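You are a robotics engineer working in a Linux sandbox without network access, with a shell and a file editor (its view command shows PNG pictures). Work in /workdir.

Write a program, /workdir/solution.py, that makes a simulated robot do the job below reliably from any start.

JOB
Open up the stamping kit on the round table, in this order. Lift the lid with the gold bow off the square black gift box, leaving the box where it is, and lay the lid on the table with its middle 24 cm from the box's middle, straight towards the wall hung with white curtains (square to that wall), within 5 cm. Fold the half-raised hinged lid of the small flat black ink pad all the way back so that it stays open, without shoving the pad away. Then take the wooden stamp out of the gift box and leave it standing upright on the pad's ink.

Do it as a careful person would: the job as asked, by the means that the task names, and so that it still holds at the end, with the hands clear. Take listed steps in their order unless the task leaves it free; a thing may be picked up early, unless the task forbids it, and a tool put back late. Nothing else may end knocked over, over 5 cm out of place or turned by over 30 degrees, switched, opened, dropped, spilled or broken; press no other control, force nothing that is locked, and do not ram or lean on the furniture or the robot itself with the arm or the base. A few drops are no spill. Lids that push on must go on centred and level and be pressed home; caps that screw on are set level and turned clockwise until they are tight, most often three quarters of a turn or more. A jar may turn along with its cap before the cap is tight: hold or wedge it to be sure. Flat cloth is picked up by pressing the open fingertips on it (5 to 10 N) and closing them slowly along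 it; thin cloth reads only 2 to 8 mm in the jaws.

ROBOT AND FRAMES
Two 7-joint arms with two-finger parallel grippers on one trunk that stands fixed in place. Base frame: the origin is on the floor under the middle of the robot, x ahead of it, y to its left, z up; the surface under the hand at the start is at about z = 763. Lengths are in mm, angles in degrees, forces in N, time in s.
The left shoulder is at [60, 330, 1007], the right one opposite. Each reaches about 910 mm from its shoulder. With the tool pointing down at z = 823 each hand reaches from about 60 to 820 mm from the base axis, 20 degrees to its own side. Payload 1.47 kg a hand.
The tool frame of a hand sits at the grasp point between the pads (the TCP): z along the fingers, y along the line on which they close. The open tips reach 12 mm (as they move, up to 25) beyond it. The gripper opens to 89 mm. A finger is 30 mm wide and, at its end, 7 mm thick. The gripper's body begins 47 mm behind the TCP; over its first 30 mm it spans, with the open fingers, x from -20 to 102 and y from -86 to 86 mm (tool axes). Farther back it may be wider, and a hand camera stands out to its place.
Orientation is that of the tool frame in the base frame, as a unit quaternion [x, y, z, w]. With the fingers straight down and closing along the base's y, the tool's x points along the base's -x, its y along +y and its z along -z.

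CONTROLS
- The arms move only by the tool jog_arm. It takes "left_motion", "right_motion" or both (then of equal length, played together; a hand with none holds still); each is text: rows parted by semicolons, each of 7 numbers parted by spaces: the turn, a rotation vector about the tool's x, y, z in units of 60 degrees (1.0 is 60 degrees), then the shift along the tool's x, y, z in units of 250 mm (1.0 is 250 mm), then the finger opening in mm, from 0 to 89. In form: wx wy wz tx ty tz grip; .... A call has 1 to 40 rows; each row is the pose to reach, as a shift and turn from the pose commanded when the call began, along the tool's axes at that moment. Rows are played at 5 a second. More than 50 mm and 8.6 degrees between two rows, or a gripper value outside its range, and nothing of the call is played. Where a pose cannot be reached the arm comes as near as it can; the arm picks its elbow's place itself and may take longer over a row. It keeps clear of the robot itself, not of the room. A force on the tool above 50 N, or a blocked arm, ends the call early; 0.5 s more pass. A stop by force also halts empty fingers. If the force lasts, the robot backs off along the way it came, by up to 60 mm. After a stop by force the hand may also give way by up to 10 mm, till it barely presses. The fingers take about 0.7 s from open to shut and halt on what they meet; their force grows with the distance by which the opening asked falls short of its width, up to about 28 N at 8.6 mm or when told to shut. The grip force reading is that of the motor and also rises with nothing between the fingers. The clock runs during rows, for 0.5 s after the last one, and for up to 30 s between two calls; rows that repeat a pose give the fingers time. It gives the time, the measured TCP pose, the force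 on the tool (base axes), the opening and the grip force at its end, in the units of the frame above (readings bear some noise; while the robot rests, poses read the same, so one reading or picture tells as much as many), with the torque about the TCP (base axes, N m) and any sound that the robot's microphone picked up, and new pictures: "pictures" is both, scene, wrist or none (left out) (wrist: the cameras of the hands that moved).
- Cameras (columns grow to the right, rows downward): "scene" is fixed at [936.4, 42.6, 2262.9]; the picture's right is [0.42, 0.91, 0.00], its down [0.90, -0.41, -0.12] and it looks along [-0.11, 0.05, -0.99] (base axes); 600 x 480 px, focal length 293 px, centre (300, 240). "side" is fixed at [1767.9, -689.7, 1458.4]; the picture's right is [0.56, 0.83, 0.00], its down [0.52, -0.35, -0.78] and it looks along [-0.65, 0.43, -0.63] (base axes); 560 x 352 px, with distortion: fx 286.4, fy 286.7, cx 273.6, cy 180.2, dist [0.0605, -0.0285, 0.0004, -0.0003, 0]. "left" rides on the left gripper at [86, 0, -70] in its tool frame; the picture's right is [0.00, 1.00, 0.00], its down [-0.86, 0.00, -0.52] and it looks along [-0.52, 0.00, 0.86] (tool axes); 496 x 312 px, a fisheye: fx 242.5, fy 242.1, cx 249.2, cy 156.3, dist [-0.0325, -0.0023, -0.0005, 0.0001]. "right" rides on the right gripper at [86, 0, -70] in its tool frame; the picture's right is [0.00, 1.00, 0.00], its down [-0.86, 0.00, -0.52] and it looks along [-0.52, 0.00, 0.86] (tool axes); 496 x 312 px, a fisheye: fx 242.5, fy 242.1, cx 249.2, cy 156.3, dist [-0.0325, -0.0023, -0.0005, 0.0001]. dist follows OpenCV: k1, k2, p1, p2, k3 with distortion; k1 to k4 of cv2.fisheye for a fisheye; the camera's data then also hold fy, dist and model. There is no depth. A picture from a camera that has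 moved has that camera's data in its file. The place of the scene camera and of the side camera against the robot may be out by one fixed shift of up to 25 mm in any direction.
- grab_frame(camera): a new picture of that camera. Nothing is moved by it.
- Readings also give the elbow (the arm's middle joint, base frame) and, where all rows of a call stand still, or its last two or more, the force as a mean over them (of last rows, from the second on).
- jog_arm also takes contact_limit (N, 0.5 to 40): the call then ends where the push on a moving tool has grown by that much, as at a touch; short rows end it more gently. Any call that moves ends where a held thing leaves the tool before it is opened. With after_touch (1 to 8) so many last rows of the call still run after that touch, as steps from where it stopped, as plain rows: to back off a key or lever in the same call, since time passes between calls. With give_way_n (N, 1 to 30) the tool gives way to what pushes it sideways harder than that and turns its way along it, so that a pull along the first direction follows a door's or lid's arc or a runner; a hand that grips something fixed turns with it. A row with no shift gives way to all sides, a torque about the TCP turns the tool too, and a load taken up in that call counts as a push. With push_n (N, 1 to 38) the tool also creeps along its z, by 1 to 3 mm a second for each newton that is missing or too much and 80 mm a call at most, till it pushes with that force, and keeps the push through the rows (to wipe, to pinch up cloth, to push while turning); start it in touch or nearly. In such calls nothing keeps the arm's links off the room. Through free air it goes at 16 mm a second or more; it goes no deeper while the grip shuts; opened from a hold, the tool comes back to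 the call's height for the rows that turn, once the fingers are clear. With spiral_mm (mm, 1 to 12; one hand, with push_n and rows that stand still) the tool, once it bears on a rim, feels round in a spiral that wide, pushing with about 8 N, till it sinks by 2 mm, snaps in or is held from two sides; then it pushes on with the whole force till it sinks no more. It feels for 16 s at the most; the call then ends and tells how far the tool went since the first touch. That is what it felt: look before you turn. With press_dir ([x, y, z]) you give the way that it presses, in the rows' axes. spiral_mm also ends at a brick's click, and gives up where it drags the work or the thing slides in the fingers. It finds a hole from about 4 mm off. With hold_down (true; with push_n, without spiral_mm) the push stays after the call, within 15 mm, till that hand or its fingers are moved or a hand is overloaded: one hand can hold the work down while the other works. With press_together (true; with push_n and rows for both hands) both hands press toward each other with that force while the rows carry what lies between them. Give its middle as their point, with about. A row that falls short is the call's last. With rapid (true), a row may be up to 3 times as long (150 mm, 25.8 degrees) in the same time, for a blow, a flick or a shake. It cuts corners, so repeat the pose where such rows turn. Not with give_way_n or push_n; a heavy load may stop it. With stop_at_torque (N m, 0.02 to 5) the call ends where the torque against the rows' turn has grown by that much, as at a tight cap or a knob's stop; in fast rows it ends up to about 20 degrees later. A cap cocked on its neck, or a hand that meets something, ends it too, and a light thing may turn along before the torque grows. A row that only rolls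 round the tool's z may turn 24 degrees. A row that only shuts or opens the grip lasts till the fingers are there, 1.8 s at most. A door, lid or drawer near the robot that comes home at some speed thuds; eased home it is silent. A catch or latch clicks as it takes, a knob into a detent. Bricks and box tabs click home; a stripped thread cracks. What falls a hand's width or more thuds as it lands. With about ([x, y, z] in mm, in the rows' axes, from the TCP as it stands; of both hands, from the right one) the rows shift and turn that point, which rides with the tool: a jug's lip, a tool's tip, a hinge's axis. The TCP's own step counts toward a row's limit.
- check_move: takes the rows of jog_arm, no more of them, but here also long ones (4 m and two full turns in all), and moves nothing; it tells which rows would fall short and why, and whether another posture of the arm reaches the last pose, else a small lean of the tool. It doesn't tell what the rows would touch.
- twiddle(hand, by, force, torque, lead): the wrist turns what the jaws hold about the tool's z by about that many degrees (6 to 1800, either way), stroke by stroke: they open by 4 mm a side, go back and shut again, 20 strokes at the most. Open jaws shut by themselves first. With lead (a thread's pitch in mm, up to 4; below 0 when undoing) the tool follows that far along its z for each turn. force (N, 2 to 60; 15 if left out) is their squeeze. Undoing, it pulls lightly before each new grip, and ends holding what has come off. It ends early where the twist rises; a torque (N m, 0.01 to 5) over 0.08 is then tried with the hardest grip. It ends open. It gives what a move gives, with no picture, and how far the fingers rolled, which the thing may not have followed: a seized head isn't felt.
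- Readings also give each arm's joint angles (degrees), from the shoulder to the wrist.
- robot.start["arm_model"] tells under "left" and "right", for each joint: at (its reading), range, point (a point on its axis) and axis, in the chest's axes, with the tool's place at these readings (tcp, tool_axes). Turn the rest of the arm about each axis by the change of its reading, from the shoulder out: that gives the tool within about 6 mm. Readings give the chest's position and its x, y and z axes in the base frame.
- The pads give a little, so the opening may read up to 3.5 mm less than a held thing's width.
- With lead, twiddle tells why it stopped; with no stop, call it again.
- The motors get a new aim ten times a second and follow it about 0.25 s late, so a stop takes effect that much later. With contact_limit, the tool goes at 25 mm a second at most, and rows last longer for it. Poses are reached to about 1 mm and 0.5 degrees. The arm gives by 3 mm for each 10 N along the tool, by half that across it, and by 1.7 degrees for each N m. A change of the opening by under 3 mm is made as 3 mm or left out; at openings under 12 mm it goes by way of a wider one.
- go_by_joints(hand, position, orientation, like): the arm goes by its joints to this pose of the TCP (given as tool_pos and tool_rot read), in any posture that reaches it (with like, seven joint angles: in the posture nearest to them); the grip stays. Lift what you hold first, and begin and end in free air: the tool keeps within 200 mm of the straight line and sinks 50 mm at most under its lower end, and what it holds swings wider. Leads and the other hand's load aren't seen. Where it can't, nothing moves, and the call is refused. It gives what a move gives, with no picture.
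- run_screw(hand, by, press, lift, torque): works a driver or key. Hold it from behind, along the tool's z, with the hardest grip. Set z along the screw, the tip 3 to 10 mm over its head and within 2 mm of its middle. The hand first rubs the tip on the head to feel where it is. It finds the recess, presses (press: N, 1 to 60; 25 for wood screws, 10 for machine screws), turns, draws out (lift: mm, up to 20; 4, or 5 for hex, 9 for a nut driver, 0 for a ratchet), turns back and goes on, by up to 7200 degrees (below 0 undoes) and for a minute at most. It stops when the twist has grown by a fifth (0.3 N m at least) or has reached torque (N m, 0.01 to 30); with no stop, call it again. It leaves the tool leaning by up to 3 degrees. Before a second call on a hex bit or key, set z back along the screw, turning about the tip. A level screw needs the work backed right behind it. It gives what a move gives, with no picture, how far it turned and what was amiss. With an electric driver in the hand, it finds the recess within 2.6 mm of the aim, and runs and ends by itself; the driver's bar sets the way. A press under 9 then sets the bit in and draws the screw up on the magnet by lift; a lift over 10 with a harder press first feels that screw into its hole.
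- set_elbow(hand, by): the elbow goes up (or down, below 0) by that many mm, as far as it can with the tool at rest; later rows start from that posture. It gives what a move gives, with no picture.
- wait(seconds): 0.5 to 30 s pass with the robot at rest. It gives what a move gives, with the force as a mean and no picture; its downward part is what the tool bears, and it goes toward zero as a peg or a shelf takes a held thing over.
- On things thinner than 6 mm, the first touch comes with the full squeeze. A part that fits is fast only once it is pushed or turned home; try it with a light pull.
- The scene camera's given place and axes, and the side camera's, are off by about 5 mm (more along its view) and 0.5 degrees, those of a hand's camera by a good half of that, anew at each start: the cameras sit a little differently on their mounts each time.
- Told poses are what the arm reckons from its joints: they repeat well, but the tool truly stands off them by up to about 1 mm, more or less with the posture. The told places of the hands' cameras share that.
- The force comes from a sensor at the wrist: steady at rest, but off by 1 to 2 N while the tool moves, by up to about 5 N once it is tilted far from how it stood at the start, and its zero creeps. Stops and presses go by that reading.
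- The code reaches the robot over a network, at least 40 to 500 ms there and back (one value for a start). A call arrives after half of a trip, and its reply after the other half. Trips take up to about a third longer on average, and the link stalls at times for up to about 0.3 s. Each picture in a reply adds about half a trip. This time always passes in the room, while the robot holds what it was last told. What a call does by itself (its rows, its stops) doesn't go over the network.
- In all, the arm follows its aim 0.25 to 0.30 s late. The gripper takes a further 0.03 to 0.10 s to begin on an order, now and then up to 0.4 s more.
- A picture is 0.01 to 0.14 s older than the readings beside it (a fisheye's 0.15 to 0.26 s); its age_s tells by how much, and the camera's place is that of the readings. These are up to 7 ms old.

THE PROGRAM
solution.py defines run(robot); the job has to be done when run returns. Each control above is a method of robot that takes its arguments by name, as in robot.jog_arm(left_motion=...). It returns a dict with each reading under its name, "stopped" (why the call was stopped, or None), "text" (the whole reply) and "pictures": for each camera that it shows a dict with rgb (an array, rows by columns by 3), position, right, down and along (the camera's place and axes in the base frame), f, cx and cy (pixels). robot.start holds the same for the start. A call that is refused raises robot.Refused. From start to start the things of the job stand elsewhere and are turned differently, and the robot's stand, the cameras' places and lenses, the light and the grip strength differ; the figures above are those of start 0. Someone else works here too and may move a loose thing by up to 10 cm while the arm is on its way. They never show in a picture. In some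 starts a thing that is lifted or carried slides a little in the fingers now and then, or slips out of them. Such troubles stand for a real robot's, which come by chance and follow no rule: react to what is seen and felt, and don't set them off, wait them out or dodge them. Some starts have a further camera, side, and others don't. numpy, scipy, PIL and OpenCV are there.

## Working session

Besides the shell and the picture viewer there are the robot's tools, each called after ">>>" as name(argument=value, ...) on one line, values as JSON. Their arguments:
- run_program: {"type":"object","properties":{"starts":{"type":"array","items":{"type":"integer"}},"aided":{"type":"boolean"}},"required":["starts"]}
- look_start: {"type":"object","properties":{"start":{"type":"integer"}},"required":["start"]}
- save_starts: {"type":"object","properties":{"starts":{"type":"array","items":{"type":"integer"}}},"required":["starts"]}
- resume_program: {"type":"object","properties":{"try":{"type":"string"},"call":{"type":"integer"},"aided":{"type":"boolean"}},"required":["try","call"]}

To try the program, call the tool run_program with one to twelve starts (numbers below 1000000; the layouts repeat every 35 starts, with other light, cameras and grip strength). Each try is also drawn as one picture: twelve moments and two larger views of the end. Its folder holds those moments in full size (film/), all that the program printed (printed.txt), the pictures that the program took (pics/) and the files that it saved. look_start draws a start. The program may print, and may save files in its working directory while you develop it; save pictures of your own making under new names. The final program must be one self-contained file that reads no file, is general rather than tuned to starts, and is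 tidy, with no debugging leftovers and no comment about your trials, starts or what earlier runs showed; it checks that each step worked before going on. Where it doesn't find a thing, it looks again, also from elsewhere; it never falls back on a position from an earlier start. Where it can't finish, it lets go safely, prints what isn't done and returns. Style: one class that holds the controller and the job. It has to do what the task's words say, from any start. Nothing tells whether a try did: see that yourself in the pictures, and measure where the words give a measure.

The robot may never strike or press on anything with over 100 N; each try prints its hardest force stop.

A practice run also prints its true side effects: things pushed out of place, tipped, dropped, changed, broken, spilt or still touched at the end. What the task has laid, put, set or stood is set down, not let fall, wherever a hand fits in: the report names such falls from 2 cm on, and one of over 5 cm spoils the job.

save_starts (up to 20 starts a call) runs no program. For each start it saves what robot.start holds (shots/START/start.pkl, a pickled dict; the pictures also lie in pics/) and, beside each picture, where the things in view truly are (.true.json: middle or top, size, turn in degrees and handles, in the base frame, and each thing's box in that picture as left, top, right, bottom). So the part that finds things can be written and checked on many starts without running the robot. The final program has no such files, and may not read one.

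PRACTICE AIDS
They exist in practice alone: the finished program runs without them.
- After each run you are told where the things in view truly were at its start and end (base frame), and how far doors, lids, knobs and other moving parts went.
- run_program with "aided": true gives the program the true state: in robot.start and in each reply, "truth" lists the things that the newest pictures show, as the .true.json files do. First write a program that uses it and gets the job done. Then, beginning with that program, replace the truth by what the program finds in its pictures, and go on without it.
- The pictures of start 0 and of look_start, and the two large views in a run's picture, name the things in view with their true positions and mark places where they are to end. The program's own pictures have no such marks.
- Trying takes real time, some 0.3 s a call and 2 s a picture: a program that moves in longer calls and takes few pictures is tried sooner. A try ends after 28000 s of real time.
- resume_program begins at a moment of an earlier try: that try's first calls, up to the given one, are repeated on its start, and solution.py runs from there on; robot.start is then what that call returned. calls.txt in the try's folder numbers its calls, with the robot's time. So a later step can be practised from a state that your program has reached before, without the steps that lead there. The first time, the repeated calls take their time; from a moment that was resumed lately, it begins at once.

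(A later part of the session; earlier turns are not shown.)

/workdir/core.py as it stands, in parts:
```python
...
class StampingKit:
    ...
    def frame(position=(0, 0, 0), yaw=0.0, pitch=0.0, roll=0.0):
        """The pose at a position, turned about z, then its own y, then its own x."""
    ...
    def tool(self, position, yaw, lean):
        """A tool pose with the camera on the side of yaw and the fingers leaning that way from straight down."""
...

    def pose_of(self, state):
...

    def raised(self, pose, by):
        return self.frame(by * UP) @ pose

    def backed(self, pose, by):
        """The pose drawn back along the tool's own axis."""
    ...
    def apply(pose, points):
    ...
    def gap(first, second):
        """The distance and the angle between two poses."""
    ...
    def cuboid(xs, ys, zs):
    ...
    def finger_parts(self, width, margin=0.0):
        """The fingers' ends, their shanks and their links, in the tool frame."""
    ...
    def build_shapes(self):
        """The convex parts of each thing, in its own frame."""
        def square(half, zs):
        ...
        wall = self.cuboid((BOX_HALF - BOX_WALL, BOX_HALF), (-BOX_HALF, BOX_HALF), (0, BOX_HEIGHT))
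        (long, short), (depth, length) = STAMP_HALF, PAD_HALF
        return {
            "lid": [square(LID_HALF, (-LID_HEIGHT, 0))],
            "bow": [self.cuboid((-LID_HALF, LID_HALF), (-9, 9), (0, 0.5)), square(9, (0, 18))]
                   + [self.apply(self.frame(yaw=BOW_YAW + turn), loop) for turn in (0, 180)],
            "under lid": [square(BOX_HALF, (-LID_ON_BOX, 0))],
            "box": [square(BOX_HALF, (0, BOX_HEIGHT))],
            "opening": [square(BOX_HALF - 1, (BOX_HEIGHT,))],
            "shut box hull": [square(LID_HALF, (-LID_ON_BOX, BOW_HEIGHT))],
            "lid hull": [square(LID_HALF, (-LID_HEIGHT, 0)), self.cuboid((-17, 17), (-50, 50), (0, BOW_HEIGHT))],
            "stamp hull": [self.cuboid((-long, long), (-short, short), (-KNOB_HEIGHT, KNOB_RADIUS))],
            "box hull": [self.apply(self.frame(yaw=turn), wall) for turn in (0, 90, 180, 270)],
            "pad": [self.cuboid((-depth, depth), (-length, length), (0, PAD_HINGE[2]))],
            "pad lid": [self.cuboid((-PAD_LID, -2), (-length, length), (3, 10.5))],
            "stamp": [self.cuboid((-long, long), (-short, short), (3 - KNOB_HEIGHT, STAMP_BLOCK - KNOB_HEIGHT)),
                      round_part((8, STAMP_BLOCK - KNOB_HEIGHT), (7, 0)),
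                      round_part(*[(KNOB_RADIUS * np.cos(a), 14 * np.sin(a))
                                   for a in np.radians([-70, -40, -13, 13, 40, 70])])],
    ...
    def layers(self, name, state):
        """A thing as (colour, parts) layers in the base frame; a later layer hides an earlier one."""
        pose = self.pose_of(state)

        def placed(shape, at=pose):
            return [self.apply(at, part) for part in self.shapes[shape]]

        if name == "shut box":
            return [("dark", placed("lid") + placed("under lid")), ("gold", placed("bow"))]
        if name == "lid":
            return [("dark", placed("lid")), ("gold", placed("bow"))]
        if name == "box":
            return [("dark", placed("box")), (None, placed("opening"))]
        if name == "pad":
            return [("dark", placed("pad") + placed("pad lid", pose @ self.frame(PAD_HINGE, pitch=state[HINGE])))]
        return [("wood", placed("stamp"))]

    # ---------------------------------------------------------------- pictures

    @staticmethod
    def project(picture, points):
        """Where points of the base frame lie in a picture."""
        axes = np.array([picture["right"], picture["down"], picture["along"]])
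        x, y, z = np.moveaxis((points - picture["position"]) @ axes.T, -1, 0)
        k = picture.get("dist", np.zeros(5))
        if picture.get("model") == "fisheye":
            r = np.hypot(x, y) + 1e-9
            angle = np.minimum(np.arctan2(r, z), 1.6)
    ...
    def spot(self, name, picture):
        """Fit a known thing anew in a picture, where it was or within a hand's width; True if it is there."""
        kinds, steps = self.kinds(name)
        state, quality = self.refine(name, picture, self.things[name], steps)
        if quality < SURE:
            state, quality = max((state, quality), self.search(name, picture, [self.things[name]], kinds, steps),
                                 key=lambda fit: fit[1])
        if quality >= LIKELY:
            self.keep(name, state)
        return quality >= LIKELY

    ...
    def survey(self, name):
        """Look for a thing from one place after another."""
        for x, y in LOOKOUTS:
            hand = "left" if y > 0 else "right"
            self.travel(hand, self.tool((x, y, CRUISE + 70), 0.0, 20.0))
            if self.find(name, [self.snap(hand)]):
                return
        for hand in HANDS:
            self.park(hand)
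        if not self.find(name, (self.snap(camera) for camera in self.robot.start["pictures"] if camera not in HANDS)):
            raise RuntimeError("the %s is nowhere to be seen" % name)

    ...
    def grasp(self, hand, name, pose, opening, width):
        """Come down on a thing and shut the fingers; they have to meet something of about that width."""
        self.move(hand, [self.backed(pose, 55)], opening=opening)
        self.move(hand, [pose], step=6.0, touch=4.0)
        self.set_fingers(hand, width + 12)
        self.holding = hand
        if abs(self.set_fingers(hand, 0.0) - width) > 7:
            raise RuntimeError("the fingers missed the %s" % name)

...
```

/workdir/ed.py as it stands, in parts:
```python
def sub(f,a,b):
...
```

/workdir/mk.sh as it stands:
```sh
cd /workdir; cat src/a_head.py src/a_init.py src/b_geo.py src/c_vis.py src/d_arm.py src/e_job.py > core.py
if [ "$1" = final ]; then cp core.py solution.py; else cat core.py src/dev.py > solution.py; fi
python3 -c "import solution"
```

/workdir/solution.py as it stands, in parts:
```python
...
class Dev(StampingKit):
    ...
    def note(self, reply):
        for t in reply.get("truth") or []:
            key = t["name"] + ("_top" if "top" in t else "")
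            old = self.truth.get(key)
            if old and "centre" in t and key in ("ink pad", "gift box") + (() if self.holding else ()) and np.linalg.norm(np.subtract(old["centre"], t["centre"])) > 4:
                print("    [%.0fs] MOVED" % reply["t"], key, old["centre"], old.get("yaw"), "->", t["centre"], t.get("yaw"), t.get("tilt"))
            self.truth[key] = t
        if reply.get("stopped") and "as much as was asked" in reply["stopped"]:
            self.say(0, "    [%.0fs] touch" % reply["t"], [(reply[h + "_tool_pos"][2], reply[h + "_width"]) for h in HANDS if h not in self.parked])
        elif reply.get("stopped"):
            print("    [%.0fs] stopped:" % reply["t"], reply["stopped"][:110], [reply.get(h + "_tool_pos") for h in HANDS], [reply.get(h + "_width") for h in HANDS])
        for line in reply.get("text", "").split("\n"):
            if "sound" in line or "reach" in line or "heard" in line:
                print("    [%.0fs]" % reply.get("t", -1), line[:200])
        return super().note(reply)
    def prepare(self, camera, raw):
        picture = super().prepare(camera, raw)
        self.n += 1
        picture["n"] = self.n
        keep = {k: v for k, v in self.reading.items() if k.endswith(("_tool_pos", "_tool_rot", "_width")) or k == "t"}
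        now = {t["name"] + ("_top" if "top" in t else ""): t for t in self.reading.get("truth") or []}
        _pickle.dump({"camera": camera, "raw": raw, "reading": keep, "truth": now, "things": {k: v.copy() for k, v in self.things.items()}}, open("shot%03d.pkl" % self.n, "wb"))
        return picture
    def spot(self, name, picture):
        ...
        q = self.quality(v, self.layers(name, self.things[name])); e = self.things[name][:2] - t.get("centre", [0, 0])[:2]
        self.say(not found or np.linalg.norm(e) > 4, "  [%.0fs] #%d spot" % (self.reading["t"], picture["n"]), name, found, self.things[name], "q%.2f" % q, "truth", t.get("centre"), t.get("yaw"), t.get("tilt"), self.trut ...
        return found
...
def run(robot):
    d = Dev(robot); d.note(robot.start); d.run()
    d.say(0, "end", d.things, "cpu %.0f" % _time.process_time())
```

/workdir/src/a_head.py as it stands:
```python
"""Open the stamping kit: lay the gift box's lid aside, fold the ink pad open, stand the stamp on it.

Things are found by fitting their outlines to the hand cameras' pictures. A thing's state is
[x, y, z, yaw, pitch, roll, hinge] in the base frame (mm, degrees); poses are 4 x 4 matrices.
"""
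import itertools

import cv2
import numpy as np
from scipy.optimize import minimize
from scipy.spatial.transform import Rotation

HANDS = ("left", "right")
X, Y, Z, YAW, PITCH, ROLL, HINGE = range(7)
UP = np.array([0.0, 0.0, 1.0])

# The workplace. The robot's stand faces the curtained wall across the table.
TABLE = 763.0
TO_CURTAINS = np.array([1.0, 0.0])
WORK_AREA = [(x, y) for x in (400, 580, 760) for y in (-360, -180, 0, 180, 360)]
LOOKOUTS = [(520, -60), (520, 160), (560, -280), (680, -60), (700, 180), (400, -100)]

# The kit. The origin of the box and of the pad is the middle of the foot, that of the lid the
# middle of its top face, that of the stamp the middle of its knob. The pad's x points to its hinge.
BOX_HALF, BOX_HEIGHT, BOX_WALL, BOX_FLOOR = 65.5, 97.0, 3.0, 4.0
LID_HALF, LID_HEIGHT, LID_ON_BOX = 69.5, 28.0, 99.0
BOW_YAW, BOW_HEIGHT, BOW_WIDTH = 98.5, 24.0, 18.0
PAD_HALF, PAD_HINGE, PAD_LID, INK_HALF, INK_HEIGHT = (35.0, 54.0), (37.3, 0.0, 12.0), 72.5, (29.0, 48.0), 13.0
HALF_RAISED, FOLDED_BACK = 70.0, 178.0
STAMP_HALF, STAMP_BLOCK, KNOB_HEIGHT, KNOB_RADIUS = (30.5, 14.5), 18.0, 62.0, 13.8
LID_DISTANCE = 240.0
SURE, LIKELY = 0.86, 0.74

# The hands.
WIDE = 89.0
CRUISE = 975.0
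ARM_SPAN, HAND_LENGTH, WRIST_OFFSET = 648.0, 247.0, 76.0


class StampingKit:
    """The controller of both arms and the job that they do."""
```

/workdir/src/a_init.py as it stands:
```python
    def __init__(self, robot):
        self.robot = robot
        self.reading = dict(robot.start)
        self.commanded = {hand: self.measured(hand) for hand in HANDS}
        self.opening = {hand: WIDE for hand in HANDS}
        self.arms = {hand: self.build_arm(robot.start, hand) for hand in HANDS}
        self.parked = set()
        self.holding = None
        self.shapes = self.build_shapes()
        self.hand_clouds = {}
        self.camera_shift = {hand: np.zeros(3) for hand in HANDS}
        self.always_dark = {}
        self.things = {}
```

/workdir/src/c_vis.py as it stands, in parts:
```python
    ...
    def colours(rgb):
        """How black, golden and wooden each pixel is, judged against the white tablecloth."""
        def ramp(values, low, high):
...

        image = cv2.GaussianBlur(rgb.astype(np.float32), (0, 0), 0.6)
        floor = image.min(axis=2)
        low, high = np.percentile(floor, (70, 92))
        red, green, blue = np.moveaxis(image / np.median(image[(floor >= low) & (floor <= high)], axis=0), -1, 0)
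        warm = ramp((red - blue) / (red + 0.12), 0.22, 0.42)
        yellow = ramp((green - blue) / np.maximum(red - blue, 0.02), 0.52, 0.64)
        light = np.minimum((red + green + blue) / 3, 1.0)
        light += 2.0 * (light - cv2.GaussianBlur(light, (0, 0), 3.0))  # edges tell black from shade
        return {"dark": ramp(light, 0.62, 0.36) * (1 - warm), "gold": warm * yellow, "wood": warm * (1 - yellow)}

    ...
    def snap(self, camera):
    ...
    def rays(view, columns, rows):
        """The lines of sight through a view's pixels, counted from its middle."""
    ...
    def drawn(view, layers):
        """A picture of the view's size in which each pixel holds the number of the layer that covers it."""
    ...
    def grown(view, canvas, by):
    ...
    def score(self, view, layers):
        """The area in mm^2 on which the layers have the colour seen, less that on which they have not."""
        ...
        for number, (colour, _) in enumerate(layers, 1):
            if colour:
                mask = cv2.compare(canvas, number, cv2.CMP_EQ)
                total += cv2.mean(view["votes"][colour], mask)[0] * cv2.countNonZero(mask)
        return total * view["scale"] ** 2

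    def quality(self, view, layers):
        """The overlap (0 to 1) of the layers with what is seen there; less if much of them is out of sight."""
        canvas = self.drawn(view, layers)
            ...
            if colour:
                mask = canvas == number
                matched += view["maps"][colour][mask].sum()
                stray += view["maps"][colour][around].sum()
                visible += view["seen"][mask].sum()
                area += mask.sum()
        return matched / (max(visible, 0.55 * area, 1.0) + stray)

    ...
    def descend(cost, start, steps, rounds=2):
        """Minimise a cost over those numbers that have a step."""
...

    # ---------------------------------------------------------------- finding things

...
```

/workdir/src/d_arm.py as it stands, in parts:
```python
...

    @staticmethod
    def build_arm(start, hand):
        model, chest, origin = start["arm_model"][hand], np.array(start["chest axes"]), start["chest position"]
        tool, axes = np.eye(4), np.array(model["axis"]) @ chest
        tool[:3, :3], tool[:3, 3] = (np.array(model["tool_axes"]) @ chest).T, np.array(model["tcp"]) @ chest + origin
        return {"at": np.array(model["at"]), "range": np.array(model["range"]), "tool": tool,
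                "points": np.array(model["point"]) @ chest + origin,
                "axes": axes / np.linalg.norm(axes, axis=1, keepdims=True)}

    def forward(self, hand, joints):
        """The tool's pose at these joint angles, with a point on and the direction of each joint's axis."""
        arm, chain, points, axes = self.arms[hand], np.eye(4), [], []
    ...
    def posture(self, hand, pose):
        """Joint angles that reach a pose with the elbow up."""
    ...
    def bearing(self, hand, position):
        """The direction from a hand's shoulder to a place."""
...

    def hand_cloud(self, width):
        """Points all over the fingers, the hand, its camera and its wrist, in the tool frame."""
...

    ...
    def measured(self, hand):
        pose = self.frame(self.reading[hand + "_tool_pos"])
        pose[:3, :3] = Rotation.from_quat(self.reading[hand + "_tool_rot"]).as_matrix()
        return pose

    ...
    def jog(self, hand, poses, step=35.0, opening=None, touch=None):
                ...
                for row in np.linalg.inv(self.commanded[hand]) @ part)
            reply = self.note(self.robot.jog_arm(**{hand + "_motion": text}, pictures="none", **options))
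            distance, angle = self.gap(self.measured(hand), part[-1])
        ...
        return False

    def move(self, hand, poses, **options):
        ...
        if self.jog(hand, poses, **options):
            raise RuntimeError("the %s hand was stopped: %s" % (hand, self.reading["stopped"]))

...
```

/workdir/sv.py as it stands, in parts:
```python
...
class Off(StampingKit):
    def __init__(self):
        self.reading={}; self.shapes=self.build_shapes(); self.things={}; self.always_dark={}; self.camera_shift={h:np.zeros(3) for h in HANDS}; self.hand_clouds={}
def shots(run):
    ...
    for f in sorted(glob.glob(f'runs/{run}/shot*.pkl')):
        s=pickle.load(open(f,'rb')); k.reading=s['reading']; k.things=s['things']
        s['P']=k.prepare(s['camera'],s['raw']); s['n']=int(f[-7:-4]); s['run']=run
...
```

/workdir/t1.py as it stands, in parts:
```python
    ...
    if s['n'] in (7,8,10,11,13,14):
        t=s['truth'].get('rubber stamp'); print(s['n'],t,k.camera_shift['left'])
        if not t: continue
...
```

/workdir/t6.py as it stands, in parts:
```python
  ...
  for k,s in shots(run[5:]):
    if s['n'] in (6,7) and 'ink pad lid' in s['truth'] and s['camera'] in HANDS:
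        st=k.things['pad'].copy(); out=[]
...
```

View /workdir/v/a.png

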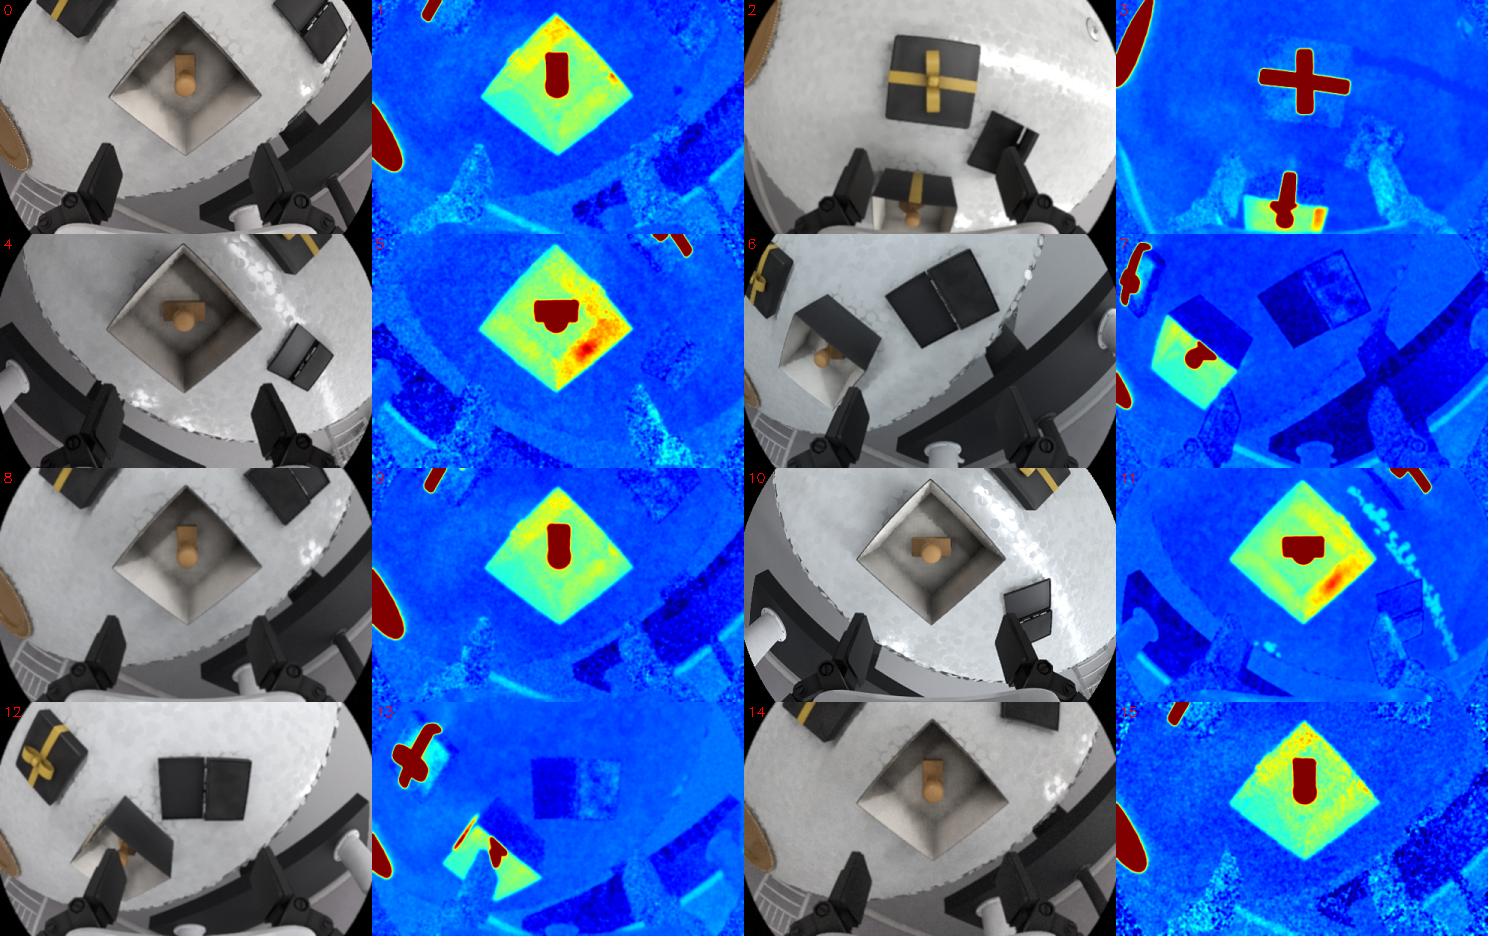

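```bash
cd /workdir; mkdir -p old1; cp src/* old1/; python3 - <<'EOF'
from ed import sub
open('src/a_head.py','w').write('''"""Open the stamping kit: lay the gift box's lid aside, fold the ink pad open, stand the stamp on it.

Things are found by fitting their outlines to the cameras' pictures. A thing's state is
[x, y, z, yaw, pitch, roll, hinge] in the base frame (mm, degrees); poses are 4 x 4 matrices.
"""
import itertools

import cv2
import numpy as np
from scipy.optimize import minimize
from scipy.spatial.transform import Rotation

HANDS = ("left", "right")
X, Y, Z, YAW, PITCH, ROLL, HINGE = range(7)
UP = np.array([0.0, 0.0, 1.0])

# The workplace. The robot's stand faces the curtained wall across the table.
TABLE = 763.0
TO_CURTAINS = np.array([1.0, 0.0])
WORK_AREA = [(x, y) for x in (400, 580, 760) for y in (-360, -180, 0, 180, 360)]
LOOKOUTS = [(560, -60), (560, 200), (560, -300), (760, -100), (760, 200), (400, -100), (400, 200)]

# The kit. The origin of the box and of the pad is the middle of the foot, that of the lid the
# middle of its top face, that of the stamp the middle of its knob. The pad's x points to its hinge.
BOX_HALF, BOX_HEIGHT, BOX_WALL, BOX_FLOOR = 65.5, 97.0, 3.0, 4.0
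LID_HALF, LID_HEIGHT, LID_ON_BOX = 69.5, 28.0, 99.0
BOW_YAW, BOW_HEIGHT, BOW_WIDTH = 98.5, 24.0, 18.0
PAD_HALF, PAD_HINGE, PAD_LID = (35.0, 54.0), (37.3, 0.0, 12.0), 72.5
INK_HALF, INK_HEIGHT = (29.0, 48.0), 13.0
HALF_RAISED, FOLDED_BACK = 70.0, 178.0
STAMP_HALF, STAMP_BLOCK, KNOB_HEIGHT, KNOB_RADIUS = (30.5, 14.5), 18.0, 62.0, 13.8
LID_DISTANCE, LID_TOLERANCE = 240.0, 40.0

# How well an outline has to fit to be certain, to be believed, and to be worth a closer look.
SURE, LIKELY, POSSIBLE = 0.86, 0.74, 0.5

# The hands.
WIDE = 89.0
CRUISE, APPROACH, STEEPEST = 975.0, 55.0, 62.0
ARM_SPAN, HAND_LENGTH, WRIST_OFFSET = 648.0, 247.0, 76.0
ATTEMPTS = 6


class StampingKit:
    """The controller of both arms and the job that they do."""

''')
open('src/a_init.py','w').write('''    def __init__(self, robot):
        self.robot = robot
        self.reading = dict(robot.start)
        self.commanded = {hand: self.measured(hand) for hand in HANDS}
        self.opening = {hand: WIDE for hand in HANDS}
        self.arms = {hand: self.build_arm(robot.start, hand) for hand in HANDS}
        self.parked = set()
        self.shapes = self.build_shapes()
        self.hand_clouds = {}
        self.camera_shift = {hand: np.zeros(3) for hand in HANDS}
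        self.always_dark = {}
        self.things = {}
        self.shut = True      # the lid has not been lifted yet
        self.fallen = set()   # things that slipped out and have not been set down since
        self.trail = []       # places on the way along which something was lost

''')
sub('b_geo','''    def raised(self, pose, by):''','''    @staticmethod
    def state_of(pose):
        yaw, pitch = np.arctan2(pose[1, 0], pose[0, 0]), np.arcsin(np.clip(-pose[2, 0], -1, 1))
        return np.r_[pose[:3, 3], np.degrees([yaw, pitch, np.arctan2(pose[2, 1], pose[2, 2])]), 0.0]

    @staticmethod
    def tilt(pose):
        """How far a thing's z is off straight up; that of a tool is 180 less its lean."""
        return np.degrees(np.arccos(np.clip(pose[2, 2], -1, 1)))

    def raised(self, pose, by):''')
sub('b_geo','''    @staticmethod
    def tip(width):''','''    @staticmethod
    def cloud(parts):
        """Points all over some convex parts."""
        points = np.vstack([np.linspace(first, second, 14)
                            for part in parts for first, second in itertools.combinations(part, 2)])
        return points[np.unique(points // 7, axis=0, return_index=True)[1]]

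    @staticmethod
    def tip(width):''')
sub('b_geo','''            "shut box hull": [square(LID_HALF, (-LID_ON_BOX, BOW_HEIGHT))],
''','')
sub('b_geo','''            "opening": [square(BOX_HALF - 1, (BOX_HEIGHT,))],
''','''            "opening": [square(BOX_HALF - 1.5, (BOX_HEIGHT,))],
            "ribbon": [self.cuboid((x,), (-9, 9), (0, BOX_HEIGHT)) for x in (-BOX_HALF, BOX_HALF)],
''')
sub('b_geo','''        if name == "shut box":
            return [("dark", placed("lid") + placed("under lid")), ("gold", placed("bow"))]
        if name == "lid":
            return [("dark", placed("lid")), ("gold", placed("bow"))]
        if name == "box":
            return [("dark", placed("box")), (None, placed("opening"))]
''','''        if name == "lid":
            return [("dark", placed("lid") + (placed("under lid") if self.shut else [])), ("gold", placed("bow"))]
        if name == "box":
            return [("dark", placed("box")), ("cream", placed("opening"))]
''')
sub('b_geo','''        return [("wood", placed("stamp"))]
''','''        return [("wood", placed("stamp"))]

    def solids(self, name, state):
        """A thing as cuboids in the base frame."""
        if name == "pad":
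            return self.layers(name, state)[0][1]
        return [self.apply(self.pose_of(state), part) for part in self.shapes[name + " hull"]]

    def middle(self, name, state):
        points = np.vstack(self.solids(name, state))
        return (points.min(axis=0) + points.max(axis=0)) / 2
''')
sub('b_geo','''            "ribbon": [self.cuboid((x,), (-9, 9), (0, BOX_HEIGHT)) for x in (-BOX_HALF, BOX_HALF)],
''','')
sub('c_vis','"""How black, golden and wooden each pixel is, judged against the white tablecloth."""','"""How black, golden, wooden and cream each pixel is, judged against the white tablecloth."""')
sub('c_vis','''        warm = ramp((red - blue) / (red + 0.12), 0.22, 0.42)
        yellow = ramp((green - blue) / np.maximum(red - blue, 0.02), 0.52, 0.64)
''','''        warmth = (red - blue) / (red + 0.12)
        warm = ramp(warmth, 0.22, 0.40)
        yellow = ramp(blur(green - blue, 1.2) / np.maximum(blur(red - blue, 1.2), 0.02), 0.52, 0.64)
''')
sub('c_vis','''        image = cv2.GaussianBlur(rgb.astype(np.float32), (0, 0), 0.6)
''','''        def blur(values, by):
            return cv2.GaussianBlur(values, (0, 0), by)

        image = blur(rgb.astype(np.float32), 0.6)
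''')
sub('c_vis','cv2.GaussianBlur(light, (0, 0), 3.0))','blur(light, 3.0))')
sub('c_vis','''"gold": warm * yellow, "wood": warm * (1 - yellow)}''','''"gold": warm * yellow, "wood": warm * (1 - yellow),
                "cream": ramp(blur(warmth, 1.0), 0.025, 0.06)}''')
s=open('src/c_vis.py').read()
s=s[:s.index('    # ---------------------------------------------------------------- finding things')]
s=s.replace('''            if colour:
                mask = cv2.compare(canvas, number, cv2.CMP_EQ)
                total += cv2.mean(view["votes"][colour], mask)[0] * cv2.countNonZero(mask)
''','''            mask = cv2.compare(canvas, number, cv2.CMP_EQ)
            total += cv2.mean(view["votes"][colour], mask)[0] * cv2.countNonZero(mask)
''').replace('''            if colour:
                mask = canvas == number
                matched += view["maps"][colour][mask].sum()
                stray += view["maps"][colour][around].sum()
                visible += view["seen"][mask].sum()
                area += mask.sum()
''','''            mask = canvas == number
            matched += view["maps"][colour][mask].sum()
            stray += view["maps"][colour][around].sum()
            visible += view["seen"][mask].sum()
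            area += mask.sum()
''')
s+='''    # ---------------------------------------------------------------- finding things in pictures

    def clutter(self, name, eye, centre):
        """The parts of the other known things that may hide this one or be taken for it."""
        others = {"lid": ("pad",), "box": ("lid", "pad"), "pad": ("lid", "stamp"), "stamp": ()}[name]
        parts = [part for other in others if other in self.things
                 for part in self.layers(other, self.things[other])[0][1]]
        if "box" in self.things and name != "box" and not (name == "lid" and self.shut):
            box = self.things["box"]
            for wall in self.solids("box", box):
                outward = wall.mean(axis=0)[:2] - box[:2]
                if max((eye[:2] - box[:2]) @ outward, (centre[:2] - box[:2]) @ outward) > outward @ outward:
                    parts.append(wall)
        return parts

    def refine(self, name, pictures, state, tumbled=False):
        """The state near the given one that fits the pictures best, and the quality of that fit."""
        reach, scale = (70.0, 0.6) if name == "stamp" else (150.0, 1.2)
        centre = self.middle(name, state)
        views = [self.view(picture, centre, reach, scale, self.clutter(name, picture["position"], centre))
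                 for picture in pictures]
        steps = [4, 4, 6 * tumbled, 4, 8 * tumbled, 8 * tumbled, 8 * (name == "pad" and name in self.things)]

        def mismatch(trial):
            layers = self.layers(name, trial)
            return -sum(self.score(view, layers) for view in views)

        state = self.descend(mismatch, state, steps, rounds=2 + tumbled)
        return state, np.mean([self.quality(view, self.layers(name, state)) for view in views])

    def sightings(self, name, picture, guesses):
        """Slide each guess over the picture, up to 130 mm, to where it matches best; as (match, state)."""
        size, scale = (64.0, 2.0) if name == "stamp" else (130.0, 4.0)
        centre = self.middle(name, guesses[0])
        view = self.view(picture, centre, size + 130.0, scale, self.clutter(name, picture["position"], centre))
        if view["seen"].mean() < 0.05:
            return []
        small = dict(view, half=int(size / scale), size=(2 * int(size / scale) + 1,) * 2)
        found = []
        for guess in guesses:
            layers = self.layers(name, guess)
            canvas = self.drawn(small, layers)
            around = np.float32(self.grown(small, canvas, 14.0) & (canvas == 0))
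            match = sum(cv2.matchTemplate(view["votes"][colour], np.float32(canvas == number), cv2.TM_CCORR)
                        - cv2.matchTemplate(view["maps"][colour], around, cv2.TM_CCORR)
                        for number, (colour, _) in enumerate(layers, 1))
            _, best, _, at = cv2.minMaxLoc(match)
            ray = self.rays(view, *(np.array(at) - view["half"] + small["half"]))
            if best > 0 and canvas.any() and ray[2] < 0:
                state = guess.copy()
                state[:2] += (view["eye"] + ray * (centre[2] - view["eye"][2]) / ray[2] - centre)[:2]
                found.append((best / np.count_nonzero(canvas), state))
        return found

    def search(self, name, pictures, places, rests, tumbled=False):
        """The best fit of a thing near any of the places, resting in any of the ways, turned anyhow."""
        found = []
        for place, rest in itertools.product(places, rests):
            level = name != "pad" and not rest[PITCH] and not rest[ROLL]
            guesses = [rest + turn * np.eye(7)[YAW] for turn in range(0, 180 if level else 360, 15)]
            for guess in guesses:
                guess[:2] += place[:2] - self.middle(name, guess)[:2]
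            found += self.sightings(name, pictures[0], guesses)
        tried, best = [], (None, 0.0)
        for _, state in sorted(found, key=lambda item: -item[0]):
            if len(tried) < 5 + 3 * tumbled and all(np.abs(self.wrap(state - other)).max() > 20 for other in tried):
                tried.append(state)
                best = max(best, self.refine(name, pictures, state, tumbled), key=lambda fit: fit[1])
        return best

'''
open('src/c_vis.py','w').write(s)
EOF
cat > /tmp/d_tail.py <<'EOF'
    def hand_cloud(self, width):
        """Points all over the hand, its camera and its wrist, in the tool frame; the very tips may touch."""
        if width not in self.hand_clouds:
            palm = np.vstack([self.cuboid((-21, 21), (-50, 50), (-47,)), self.cuboid((-38, 38), (-55, 55), (-150,))])
            wrist = self.cuboid((-88, 88), (-88, 88), (-290, -205))
            points = self.cloud([*self.finger_parts(width, 1.5), palm, self.cuboid((30, 110), (-25, 25), (-105, -62)),
                                 self.cuboid((-45, 45), (-45, 45), (-205, -150)),
                                 wrist, self.apply(self.frame(yaw=45), wrist)])
            self.hand_clouds[width] = points[points[:, 2] < self.tip(width) - 5]
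        return self.hand_clouds[width]

    # ---------------------------------------------------------------- planning

    def obstacles(self, *but):
        """The known things as cuboids, but for the named ones."""
        return [part for name, state in self.things.items() if name not in but for part in self.solids(name, state)]

    @staticmethod
    def clearance(points, obstacles):
        """The least distance from the points to any of the cuboids; below zero inside one."""
        least = np.inf
        for corners in obstacles:
            edges = corners[[4, 2, 1]] - corners[0]
            lengths = np.linalg.norm(edges, axis=1)
            outside = np.abs((points - corners.mean(axis=0)) @ (edges.T / lengths)) - lengths / 2
            least = min(least, (np.linalg.norm(outside.clip(0), axis=1) + outside.max(axis=1).clip(None, 0)).min())
        return least

    @staticmethod
    def headroom(points, obstacles):
        """How far the points have to rise to pass well over the table and the obstacles."""
        rise = TABLE + 40 - points[:, 2].min()
        for corners in obstacles:
            low, high = corners.min(axis=0) - 22, corners.max(axis=0) + 22
            over = np.all((points[:, :2] > low[:2]) & (points[:, :2] < high[:2]), axis=1)
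            if over.any():
                rise = max(rise, high[2] - points[over, 2].min())
        return rise

    def strain(self, hand, poses):
        """The cost of a run of poses in reach, lean and twist of the wrist; infinite if the arm cannot follow it."""
        lean = 180 - min(self.tilt(pose) for pose in poses)
        if lean > STEEPEST:
            return np.inf
        slack, twist = np.array([self.wrist(hand, pose) for pose in poses]).T
        twist = np.abs(np.unwrap(twist, period=360)).max()
        if slack.min() < 12 or slack.max() > 400 or twist > 150:
            return np.inf
        return max(0, 50 - slack.min()) + 0.2 * lean + 0.03 * twist + 0.3 * max(0, twist - 115)

    def crowding(self, poses, width, obstacles):
        """The cost of the hand's coming near to things; infinite if it might touch them or the table."""
        points = np.vstack([self.apply(pose, self.hand_cloud(width)) for pose in poses])
        points = points[points[:, 2] < max([TABLE] + [corners[:, 2].max() for corners in obstacles]) + 25]
        if not len(points):
            return 0.0
        room = self.clearance(points, obstacles)
        return np.inf if min(room, points[:, 2].min() - TABLE) < 4 else 1.5 * max(0, 25 - room)

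    @staticmethod
    def cheapest(options, complete, bound=np.inf):
        """The best of (cost, ...) options; complete(leeway, ...) gives an option's further cost and its result."""
        best = None
        for cost, *option in sorted(options, key=lambda option: option[0]):
            if cost >= bound:
                break
            more, result = complete(bound - cost, *option)
            if cost + more < bound:
                bound, best = cost + more, result
        return (np.inf, None) if best is None else (bound, best)

    def choose(self, moves, width, obstacles, sequel=None):
        """The easiest hand and poses for one of the (cost, poses) moves, counting in what has to follow it."""
        def complete(leeway, hand, poses):
            cost = self.crowding([self.backed(poses[0], APPROACH), self.backed(poses[0], 25), *poses], width, obstacles)
            if sequel and cost < leeway:
                cost += sequel(hand, poses[0], leeway - cost)[0]
            return cost, (hand, poses)

        options = []
        for hand, (cost, poses) in itertools.product(HANDS, moves):
            start = self.stand_off(poses[0])
            cost += 0.02 * self.gap(self.commanded[hand], start)[1] + 3 * (hand in self.parked)
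            options.append((cost + self.strain(hand, [start, *poses, self.stand_off(poses[-1])]), hand, poses))
        best = self.cheapest(options, complete)[1]
        if best is None:
            raise RuntimeError("no hand can get there safely")
        return best

    def route(self, name, grip, end):
        """The tool's poses that lift a thing from a grip and take it, just clear of the others, to above an end."""
        load = self.apply(np.linalg.inv(grip), self.cloud(self.solids(name, self.things[name])))
        points, obstacles = np.vstack([load, self.hand_cloud(30)]), self.obstacles(name)
        distance, angle = self.gap(grip, end)
        way = [self.between(grip, end, share) for share in np.linspace(0, 1, 2 + int(max(distance / 25, angle / 12)))]
        heights = [pose[2, 3] + self.headroom(self.apply(pose, points), obstacles) for pose in way]
        return [self.raised(pose, max(heights[max(0, index - 1):]) - pose[2, 3]) for index, pose in enumerate(way)]

    def delivery(self, name, goals, hand, grip, bound=np.inf):
        """The cost and the tool's poses of the easiest way to bring a gripped thing to one of its (cost, pose) goals."""
        def complete(leeway, ends, end):
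            cost = self.crowding([end, self.backed(end, APPROACH)], 50, self.obstacles(name))
            if cost >= leeway:
                return np.inf, None
            way = [*self.route(name, grip, end), end]
            return cost + max(0.0, self.strain(hand, way) - ends), way

        held = np.linalg.inv(self.pose_of(self.things[name])) @ grip
        options = []
        for cost, goal in goals:
            if cost < bound:
                end = goal @ held
                ends = self.strain(hand, [self.raised(end, 40), self.stand_off(end)])
                options.append((cost + ends + 0.02 * self.gap(grip, end)[1], ends, end))
        return self.cheapest(options, complete, bound)

    # ---------------------------------------------------------------- moving

    def note(self, reply):
        self.reading.update(reply)
        return reply

    def measured(self, hand):
        pose = self.frame(self.reading[hand + "_tool_pos"])
        pose[:3, :3] = Rotation.from_quat(self.reading[hand + "_tool_rot"]).as_matrix()
        return pose

    def between(self, start, end, share):
        turn = Rotation.from_matrix(start[:3, :3].T @ end[:3, :3]).as_rotvec()
        pose = self.frame(start[:3, 3] + share * (end[:3, 3] - start[:3, 3]))
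        pose[:3, :3] = start[:3, :3] @ Rotation.from_rotvec(share * turn).as_matrix()
        return pose

    def jog(self, hand, poses, step=35.0, opening=None, touch=None):
        """Take the tool through the poses, step mm a row; False if it was stopped or fell short."""
        self.parked.discard(hand)
        if opening is not None:
            self.opening[hand] = opening
        rows, last = [], self.commanded[hand]
        for pose in poses:
            distance, angle = self.gap(last, pose)
            count = int(max(distance / step, angle / min(7.5, 2 + step / 5))) + 1
            rows += [self.between(last, pose, (row + 1) / count) for row in range(count)]
            last = pose
        rows.append(last)
        options = {"contact_limit": touch} if touch else {}
        for part in np.array_split(np.array(rows), len(rows) // 36 + 1):
            text = ";".join(" ".join("%.5f" % value for value in (
                *Rotation.from_matrix(row[:3, :3]).as_rotvec(degrees=True) / 60, *row[:3, 3] / 250, self.opening[hand]))
                for row in np.linalg.inv(self.commanded[hand]) @ part)
            reply = self.note(self.robot.jog_arm(**{hand + "_motion": text}, pictures="none", **options))
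            distance, angle = self.gap(self.measured(hand), part[-1])
            if reply["stopped"] or distance > 6 or angle > 4:
                self.commanded[hand] = self.measured(hand)
                return False
            self.commanded[hand] = part[-1]
        return True

    def move(self, hand, poses, **options):
        """Jog where nothing should stop the hand."""
        if not self.jog(hand, poses, **options):
            raise RuntimeError("the %s hand did not get through: %s" % (hand, self.reading["stopped"] or "out of reach"))

    def set_fingers(self, hand, opening):
        self.jog(hand, [self.commanded[hand]] * 2, opening=opening)
        return self.reading[hand + "_width"]

    def stand_off(self, pose):
        """The pose above the things from which the tool comes down to a working pose."""
        pose = self.backed(pose, APPROACH)
        return self.raised(pose, max(0.0, CRUISE - pose[2, 3]))

    def rise(self, hand):
        pose = self.commanded[hand]
        if pose[2, 3] < CRUISE - 15:
            self.jog(hand, [self.raised(pose, CRUISE - pose[2, 3])], step=25.0)
            if self.commanded[hand][2, 3] < CRUISE - 45:
                raise RuntimeError("the %s hand cannot rise" % hand)

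    def fly(self, hand, pose):
        """Bring an empty hand to a pose above the things."""
        self.rise(hand)
        distance, angle = self.gap(self.commanded[hand], pose)
        if distance < 260 and angle < 50 and self.strain(hand, [self.commanded[hand], pose]) < np.inf:
            self.move(hand, [pose])
            return
        self.parked.discard(hand)
        joints = self.posture(hand, pose)
        try:
            self.note(self.robot.go_by_joints(hand=hand, position=pose[:3, 3].tolist(), like=joints.tolist(),
                                              orientation=Rotation.from_matrix(pose[:3, :3]).as_quat().tolist()))
            self.commanded[hand] = self.measured(hand)
        except self.robot.Refused:
            way = [self.forward(hand, at)[0] for at in np.linspace(self.reading[hand + "_joint angles"], joints, 12)]
            self.move(hand, [self.raised(at, max(0.0, CRUISE - at[2, 3])) for at in way[1:]])
        if self.gap(self.commanded[hand], pose)[0] > 8:
            raise RuntimeError("the %s hand did not get to its place" % hand)

    def park(self, hand):
        """Put a hand out of the way, in front of its shoulder."""
        if hand not in self.parked:
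            x, y, z = self.arms[hand]["points"][0]
            self.fly(hand, self.tool((x + 300, 1.3 * y, z + 40), 0.0, 0.0))
            self.parked.add(hand)

    def travel(self, hand, pose):
        """Bring an open hand to a pose above the things, with the other one out of its way."""
        self.park(HANDS[hand == "left"])
        self.fly(hand, pose)
        if self.opening[hand] != WIDE:
            self.set_fingers(hand, WIDE)

EOF
python3 - <<'EOF'
s=open('/workdir/src/d_arm.py').read()
s=s[:s.index('    def hand_cloud')]+open('/tmp/d_tail.py').read()
open('/workdir/src/d_arm.py','w').write(s)
EOF
cat > src/e_job.py <<'EOF'
    # ---------------------------------------------------------------- keeping track of things

    def rests(self, name):
        """The ways in which a thing may have come to rest, as states; the usual one comes first."""
        def rest(z, pitch=0.0, roll=0.0, hinge=0.0):
            return np.array([0.0, 0.0, TABLE + z, 0.0, pitch, roll, hinge])

        if name == "box":
            return [rest(0)]
        if name == "pad":
            return [rest(0, hinge=hinge) for hinge in (HALF_RAISED, FOLDED_BACK)[:1 + (name in self.things)]]
        if name == "stamp":
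            return [rest(BOX_FLOOR + KNOB_HEIGHT), rest(KNOB_RADIUS, roll=90), rest(KNOB_RADIUS, pitch=111),
                    rest(3 * KNOB_RADIUS, roll=55)]
        if self.shut:
            return [rest(LID_ON_BOX)]
        return [rest(LID_HEIGHT), rest(BOX_HEIGHT + LID_HEIGHT), rest(70, pitch=45), rest(70, roll=45)]

    def loose(self, name):
        return name == "stamp" or (name == "lid" and not self.shut)

    def keep(self, name, state):
        """Note a thing's state. Of two turns that look alike, it has the one nearer to its last."""
        turned = name in self.things and abs(self.wrap(state[YAW] - self.things[name][YAW])) > 90
        if name == "pad" and state[HINGE] > FOLDED_BACK - 4:
            state[HINGE] = FOLDED_BACK
            if turned:
                state[:2] = self.apply(self.pose_of(state), (2 * PAD_HINGE[0], 0, 0))[:2]
                state[YAW] += 180
        elif name != "pad" and turned and not state[PITCH] and not state[ROLL]:
            state[YAW] += 180
        if name == "lid" and self.shut:
            self.things["box"] = state - LID_ON_BOX * np.eye(7)[Z]
        self.things[name] = state

    def spot(self, name, picture, enough=LIKELY):
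        """Fit a known thing anew in a picture, where it was or within a hand's width; True if it is there."""
        known = self.things[name]
        state, quality = self.refine(name, [picture], known)
        if quality < SURE:
            rests = self.rests(name) if name == "pad" else [known]
            other, better = self.search(name, [picture], [self.middle(name, known)], rests)
            if better > quality + 0.02:
                state, quality = other, better
        if quality >= enough:
            self.keep(name, state)
        return quality >= enough

    def look(self, place, aside=0.0):
        """A picture of a place from above, by the hand that gets there more easily."""
        def distance(hand):
            return np.linalg.norm(place[:2] - self.arms[hand]["points"][0][:2])

        hand = min(HANDS, key=lambda hand: distance(hand) + 80 * (hand in self.parked))
        outward = self.frame((*self.arms[hand]["points"][0][:2], CRUISE), self.bearing(hand, np.array(place)))
        self.travel(hand, outward @ self.tool((np.clip(distance(hand) - 30, 380, 700), aside, 0), 0.0, 25.0))
        return self.snap(hand)

    def examine(self, name, place):
        """Work out from two sides how a thing that may have tumbled lies near a place; True if it is there."""
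        pictures = [self.look(place, aside) for aside in (-45.0, 45.0)]
        state, quality = self.search(name, pictures, [place], self.rests(name), tumbled=True)
        if quality < LIKELY - 0.08:
            return False
        if self.tilt(self.pose_of(state)) < 9:
            state = self.state_of(self.pose_of(state)) * (1, 1, 1, 1, 0, 0, 0)
        lowest = min(part[:, 2].min() for part in self.layers(name, state)[0][1])
        floor = TABLE + BOX_FLOOR * (name == "stamp" and self.in_box(state))
        if lowest < floor + 6:
            state[Z] += floor - lowest
        self.keep(name, state)
        return True

    def in_box(self, state):
        return np.abs(self.apply(np.linalg.inv(self.pose_of(self.things["box"])), state[:3])[:2]).max() < BOX_HALF

    def find(self, name, pictures):
        """Search the whole of the work area in one picture after another; True if the thing is found."""
        best, doubted = (None, 0.0), []
        for picture in pictures:
            state, quality = self.search(name, [picture], WORK_AREA, self.rests(name))
            if self.loose(name) and quality >= POSSIBLE:
                place = self.middle(name, state)
                if all(np.linalg.norm(place - other) > 40 for other in doubted) and self.examine(name, place):
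                    return True
                doubted.append(place)
            elif quality > best[1]:
                best = state, quality
                if quality >= SURE:
                    break
        if best[1] >= LIKELY:
            self.keep(name, best[0])
        return best[1] >= LIKELY

    def survey(self, name):
        """Look for a thing from where it may be, then from all over the table, then with the fixed cameras."""
        def pictures():
            for place in places:
                yield self.look(place)
            for hand in HANDS:
                self.park(hand)
            for camera in self.robot.start["pictures"]:
                if camera not in HANDS:
                    yield self.snap(camera)

        places = [self.middle(name, self.things[name])] if name in self.things else self.trail * self.loose(name)
        if self.loose(name):
            self.things.pop(name, None)
            places = [*places, self.things["box"]]
        places = [*places, *LOOKOUTS]
        if not self.find(name, pictures()):
            raise RuntimeError("the %s is nowhere to be seen" % name)

    def observe(self, *names):
        """Bring what is known of the things up to date."""
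        picture = None
        for name in names:
            if name not in self.things:
                self.survey(name)
            elif picture is None or not self.spot(name, picture, SURE):
                picture = self.look(self.middle(name, self.things[name]))
                if not self.spot(name, picture, SURE if self.loose(name) else LIKELY):
                    self.survey(name)

    # ---------------------------------------------------------------- taking and setting down

    def line_up(self, name, plan, opening):
        """Bring a hand close over a thing, following the thing by eye; gives the hand and the planned poses."""
        for _ in range(4):
            hand, planned = plan()
            seen = self.pose_of(self.things[name])
            self.travel(hand, self.stand_off(planned[0]))
            for close in (False, True):
                if not self.spot(name, self.snap(hand)):
                    self.observe(name)
                    break
                now = self.pose_of(self.things[name])
                distance, angle = self.gap(seen, now)
                if distance > 10 or angle > 10:
                    break
                poses = [now @ np.linalg.inv(seen) @ pose for pose in planned]
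                if close:
                    return hand, poses
                self.move(hand, [self.backed(poses[0], APPROACH)], step=20.0, opening=opening)
        raise RuntimeError("the %s does not stay where it is seen" % name)

    def come_down(self, hand, pose):
        """Go gently to a working pose, or to within a touch of it."""
        if not self.jog(hand, [self.backed(pose, 8)], step=5.0, touch=4.0) or not self.jog(hand, [pose], 2.0, touch=4.0):
            blocked = self.gap(self.commanded[hand], pose)[0] > 6
            self.jog(hand, [self.backed(self.commanded[hand], 30 if blocked else 2)], step=8.0)
            if blocked:
                raise RuntimeError("something is in the %s hand's way" % hand)

    def holds(self, hand):
        return self.opening[hand] == 0 and self.reading[hand + "_width"] > 8

    def let_go(self, hand):
        self.set_fingers(hand, min(WIDE, self.reading[hand + "_width"] + 16))
        self.jog(hand, [self.backed(self.commanded[hand], 45)], step=10.0)

    def set_down(self, hand, pose):
        """Lower the load until it rests, at about the pose, and let go; False if it slipped out before."""
        if self.commanded[hand][2, 3] > pose[2, 3] + 35:
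            self.jog(hand, [self.raised(pose, 25)], step=5.0, touch=4.0)
        free = self.reading[hand + "_force"][2]
        for _ in range(4):
            if not self.holds(hand) or self.jog(hand, [self.raised(pose, -20)], step=2.0, touch=2.5):
                break
            if self.commanded[hand][2, 3] < pose[2, 3] + 2 or self.reading[hand + "_force"][2] > free + 5:
                break
        held = self.holds(hand)
        self.let_go(hand)
        return held

    def relocate(self, name, grips, goals, opening, widths, landmark=None):
        """Take a thing by one of its grips and set it down at one of its goals, which go by a landmark."""
        def plan():
            places = goals()
            return self.choose([(cost, [grip]) for cost, grip in grips()], opening, self.obstacles(name),
                               lambda hand, grip, bound: self.delivery(name, places, hand, grip, bound))

        hand, (grip,) = self.line_up(name, plan, opening)
        self.come_down(hand, grip)
        self.set_fingers(hand, opening - 8)
        width = self.set_fingers(hand, 0.0)
        if not widths[0] < width < widths[1]:
            self.let_go(hand)
            raise RuntimeError("the fingers missed the %s" % name)
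        self.shut = False
        start = self.commanded[hand]
        load = np.linalg.inv(start) @ self.pose_of(self.things[name])
        for _ in range(3):
            way = self.delivery(name, goals(), hand, self.commanded[hand])[1]
            arrived = way and self.jog(hand, way[:1], step=7.0) and self.jog(hand, way[1:-1], step=13.0)
            self.things[name] = self.state_of(self.commanded[hand] @ load)
            if not (arrived and landmark):
                break
            before = self.pose_of(self.things[landmark])
            self.spot(landmark, self.snap(hand), SURE)
            if max(self.gap(before, self.pose_of(self.things[landmark]))) < 6:
                break
        lowest = np.vstack(self.solids(name, self.things[name]))[:, 2].min()
        end = way[-1] if arrived else self.raised(self.commanded[hand], TABLE - lowest)
        if self.holds(hand) and self.set_down(hand, end):
            self.fallen.discard(name)
            self.things[name] = self.state_of(end @ load)
            return
        self.fallen.add(name)
        self.trail = [start[:3, 3] + share * (end - start)[:3, 3] for share in (0.6, 1.0)]
        del self.things[name]
        raise RuntimeError("the %s slipped out of the fingers" % name)

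    def above(self, pose, floor, opening, width):
        """A grip drawn back just so far that the fingertips stay over a floor, and how far that is."""
        tips = self.cuboid((-14, 14), (-opening / 2 - 6, opening / 2 + 6), (self.tip(width),))
        by = max(0.0, floor - self.apply(pose, tips)[:, 2].min()) / max(-pose[2, 2], 0.1)
        return self.backed(pose, by), by

    # ---------------------------------------------------------------- the lid

    def lid_place(self):
        return self.things["box"][:2] + LID_DISTANCE * TO_CURTAINS

    def lid_grips(self):
        """Grips across the bow, leaning along it, with the fingertips just over the lid."""
        lid = self.pose_of(self.things["lid"])
        for yaw, lean in itertools.product((BOW_YAW, BOW_YAW + 180), range(-40, 41, 5)):
            grip = lid @ self.above(self.tool((0, 0, 18), yaw, lean), 3.5, 0.0, BOW_WIDTH)[0]
            if grip[2, 0] > -0.2:
                yield 0.1 * abs(lean), grip

    def lid_goals(self):
        """Poses on the table at the lid's place, a little aside of it if the pad needs the room to open."""
        pad = self.things["pad"]
        swing = self.solids("pad", np.r_[pad[:HINGE], FOLDED_BACK])
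        points, spots = self.cloud(self.shapes["lid"]), []
        for shift in itertools.product((-20, -10, 0, 10, 20), repeat=2):
            spot = np.r_[self.lid_place() + shift, TABLE + LID_HEIGHT]
            if self.clearance(points + spot, self.solids("pad", pad)) > 3:
                spots.append((0.3 * np.hypot(*shift) + max(0, 18 - self.clearance(points + spot, swing)), spot))
        spots.sort(key=lambda item: item[0])
        return [(cost + 0.5 * abs(skew), self.frame(spot, yaw + skew)) for cost, spot in spots[:3]
                for yaw in range(0, 360, 90) for skew in (0, -30, 30)]

    def lay_lid(self):
        self.observe("lid", *["pad"] * self.shut)
        self.relocate("lid", self.lid_grips, self.lid_goals, 46.0, (BOW_WIDTH - 5, BOW_WIDTH + 7))

    def lid_laid(self):
        if self.shut or "lid" in self.fallen:
            return False
        self.observe("lid", "box")
        lid = self.things["lid"]
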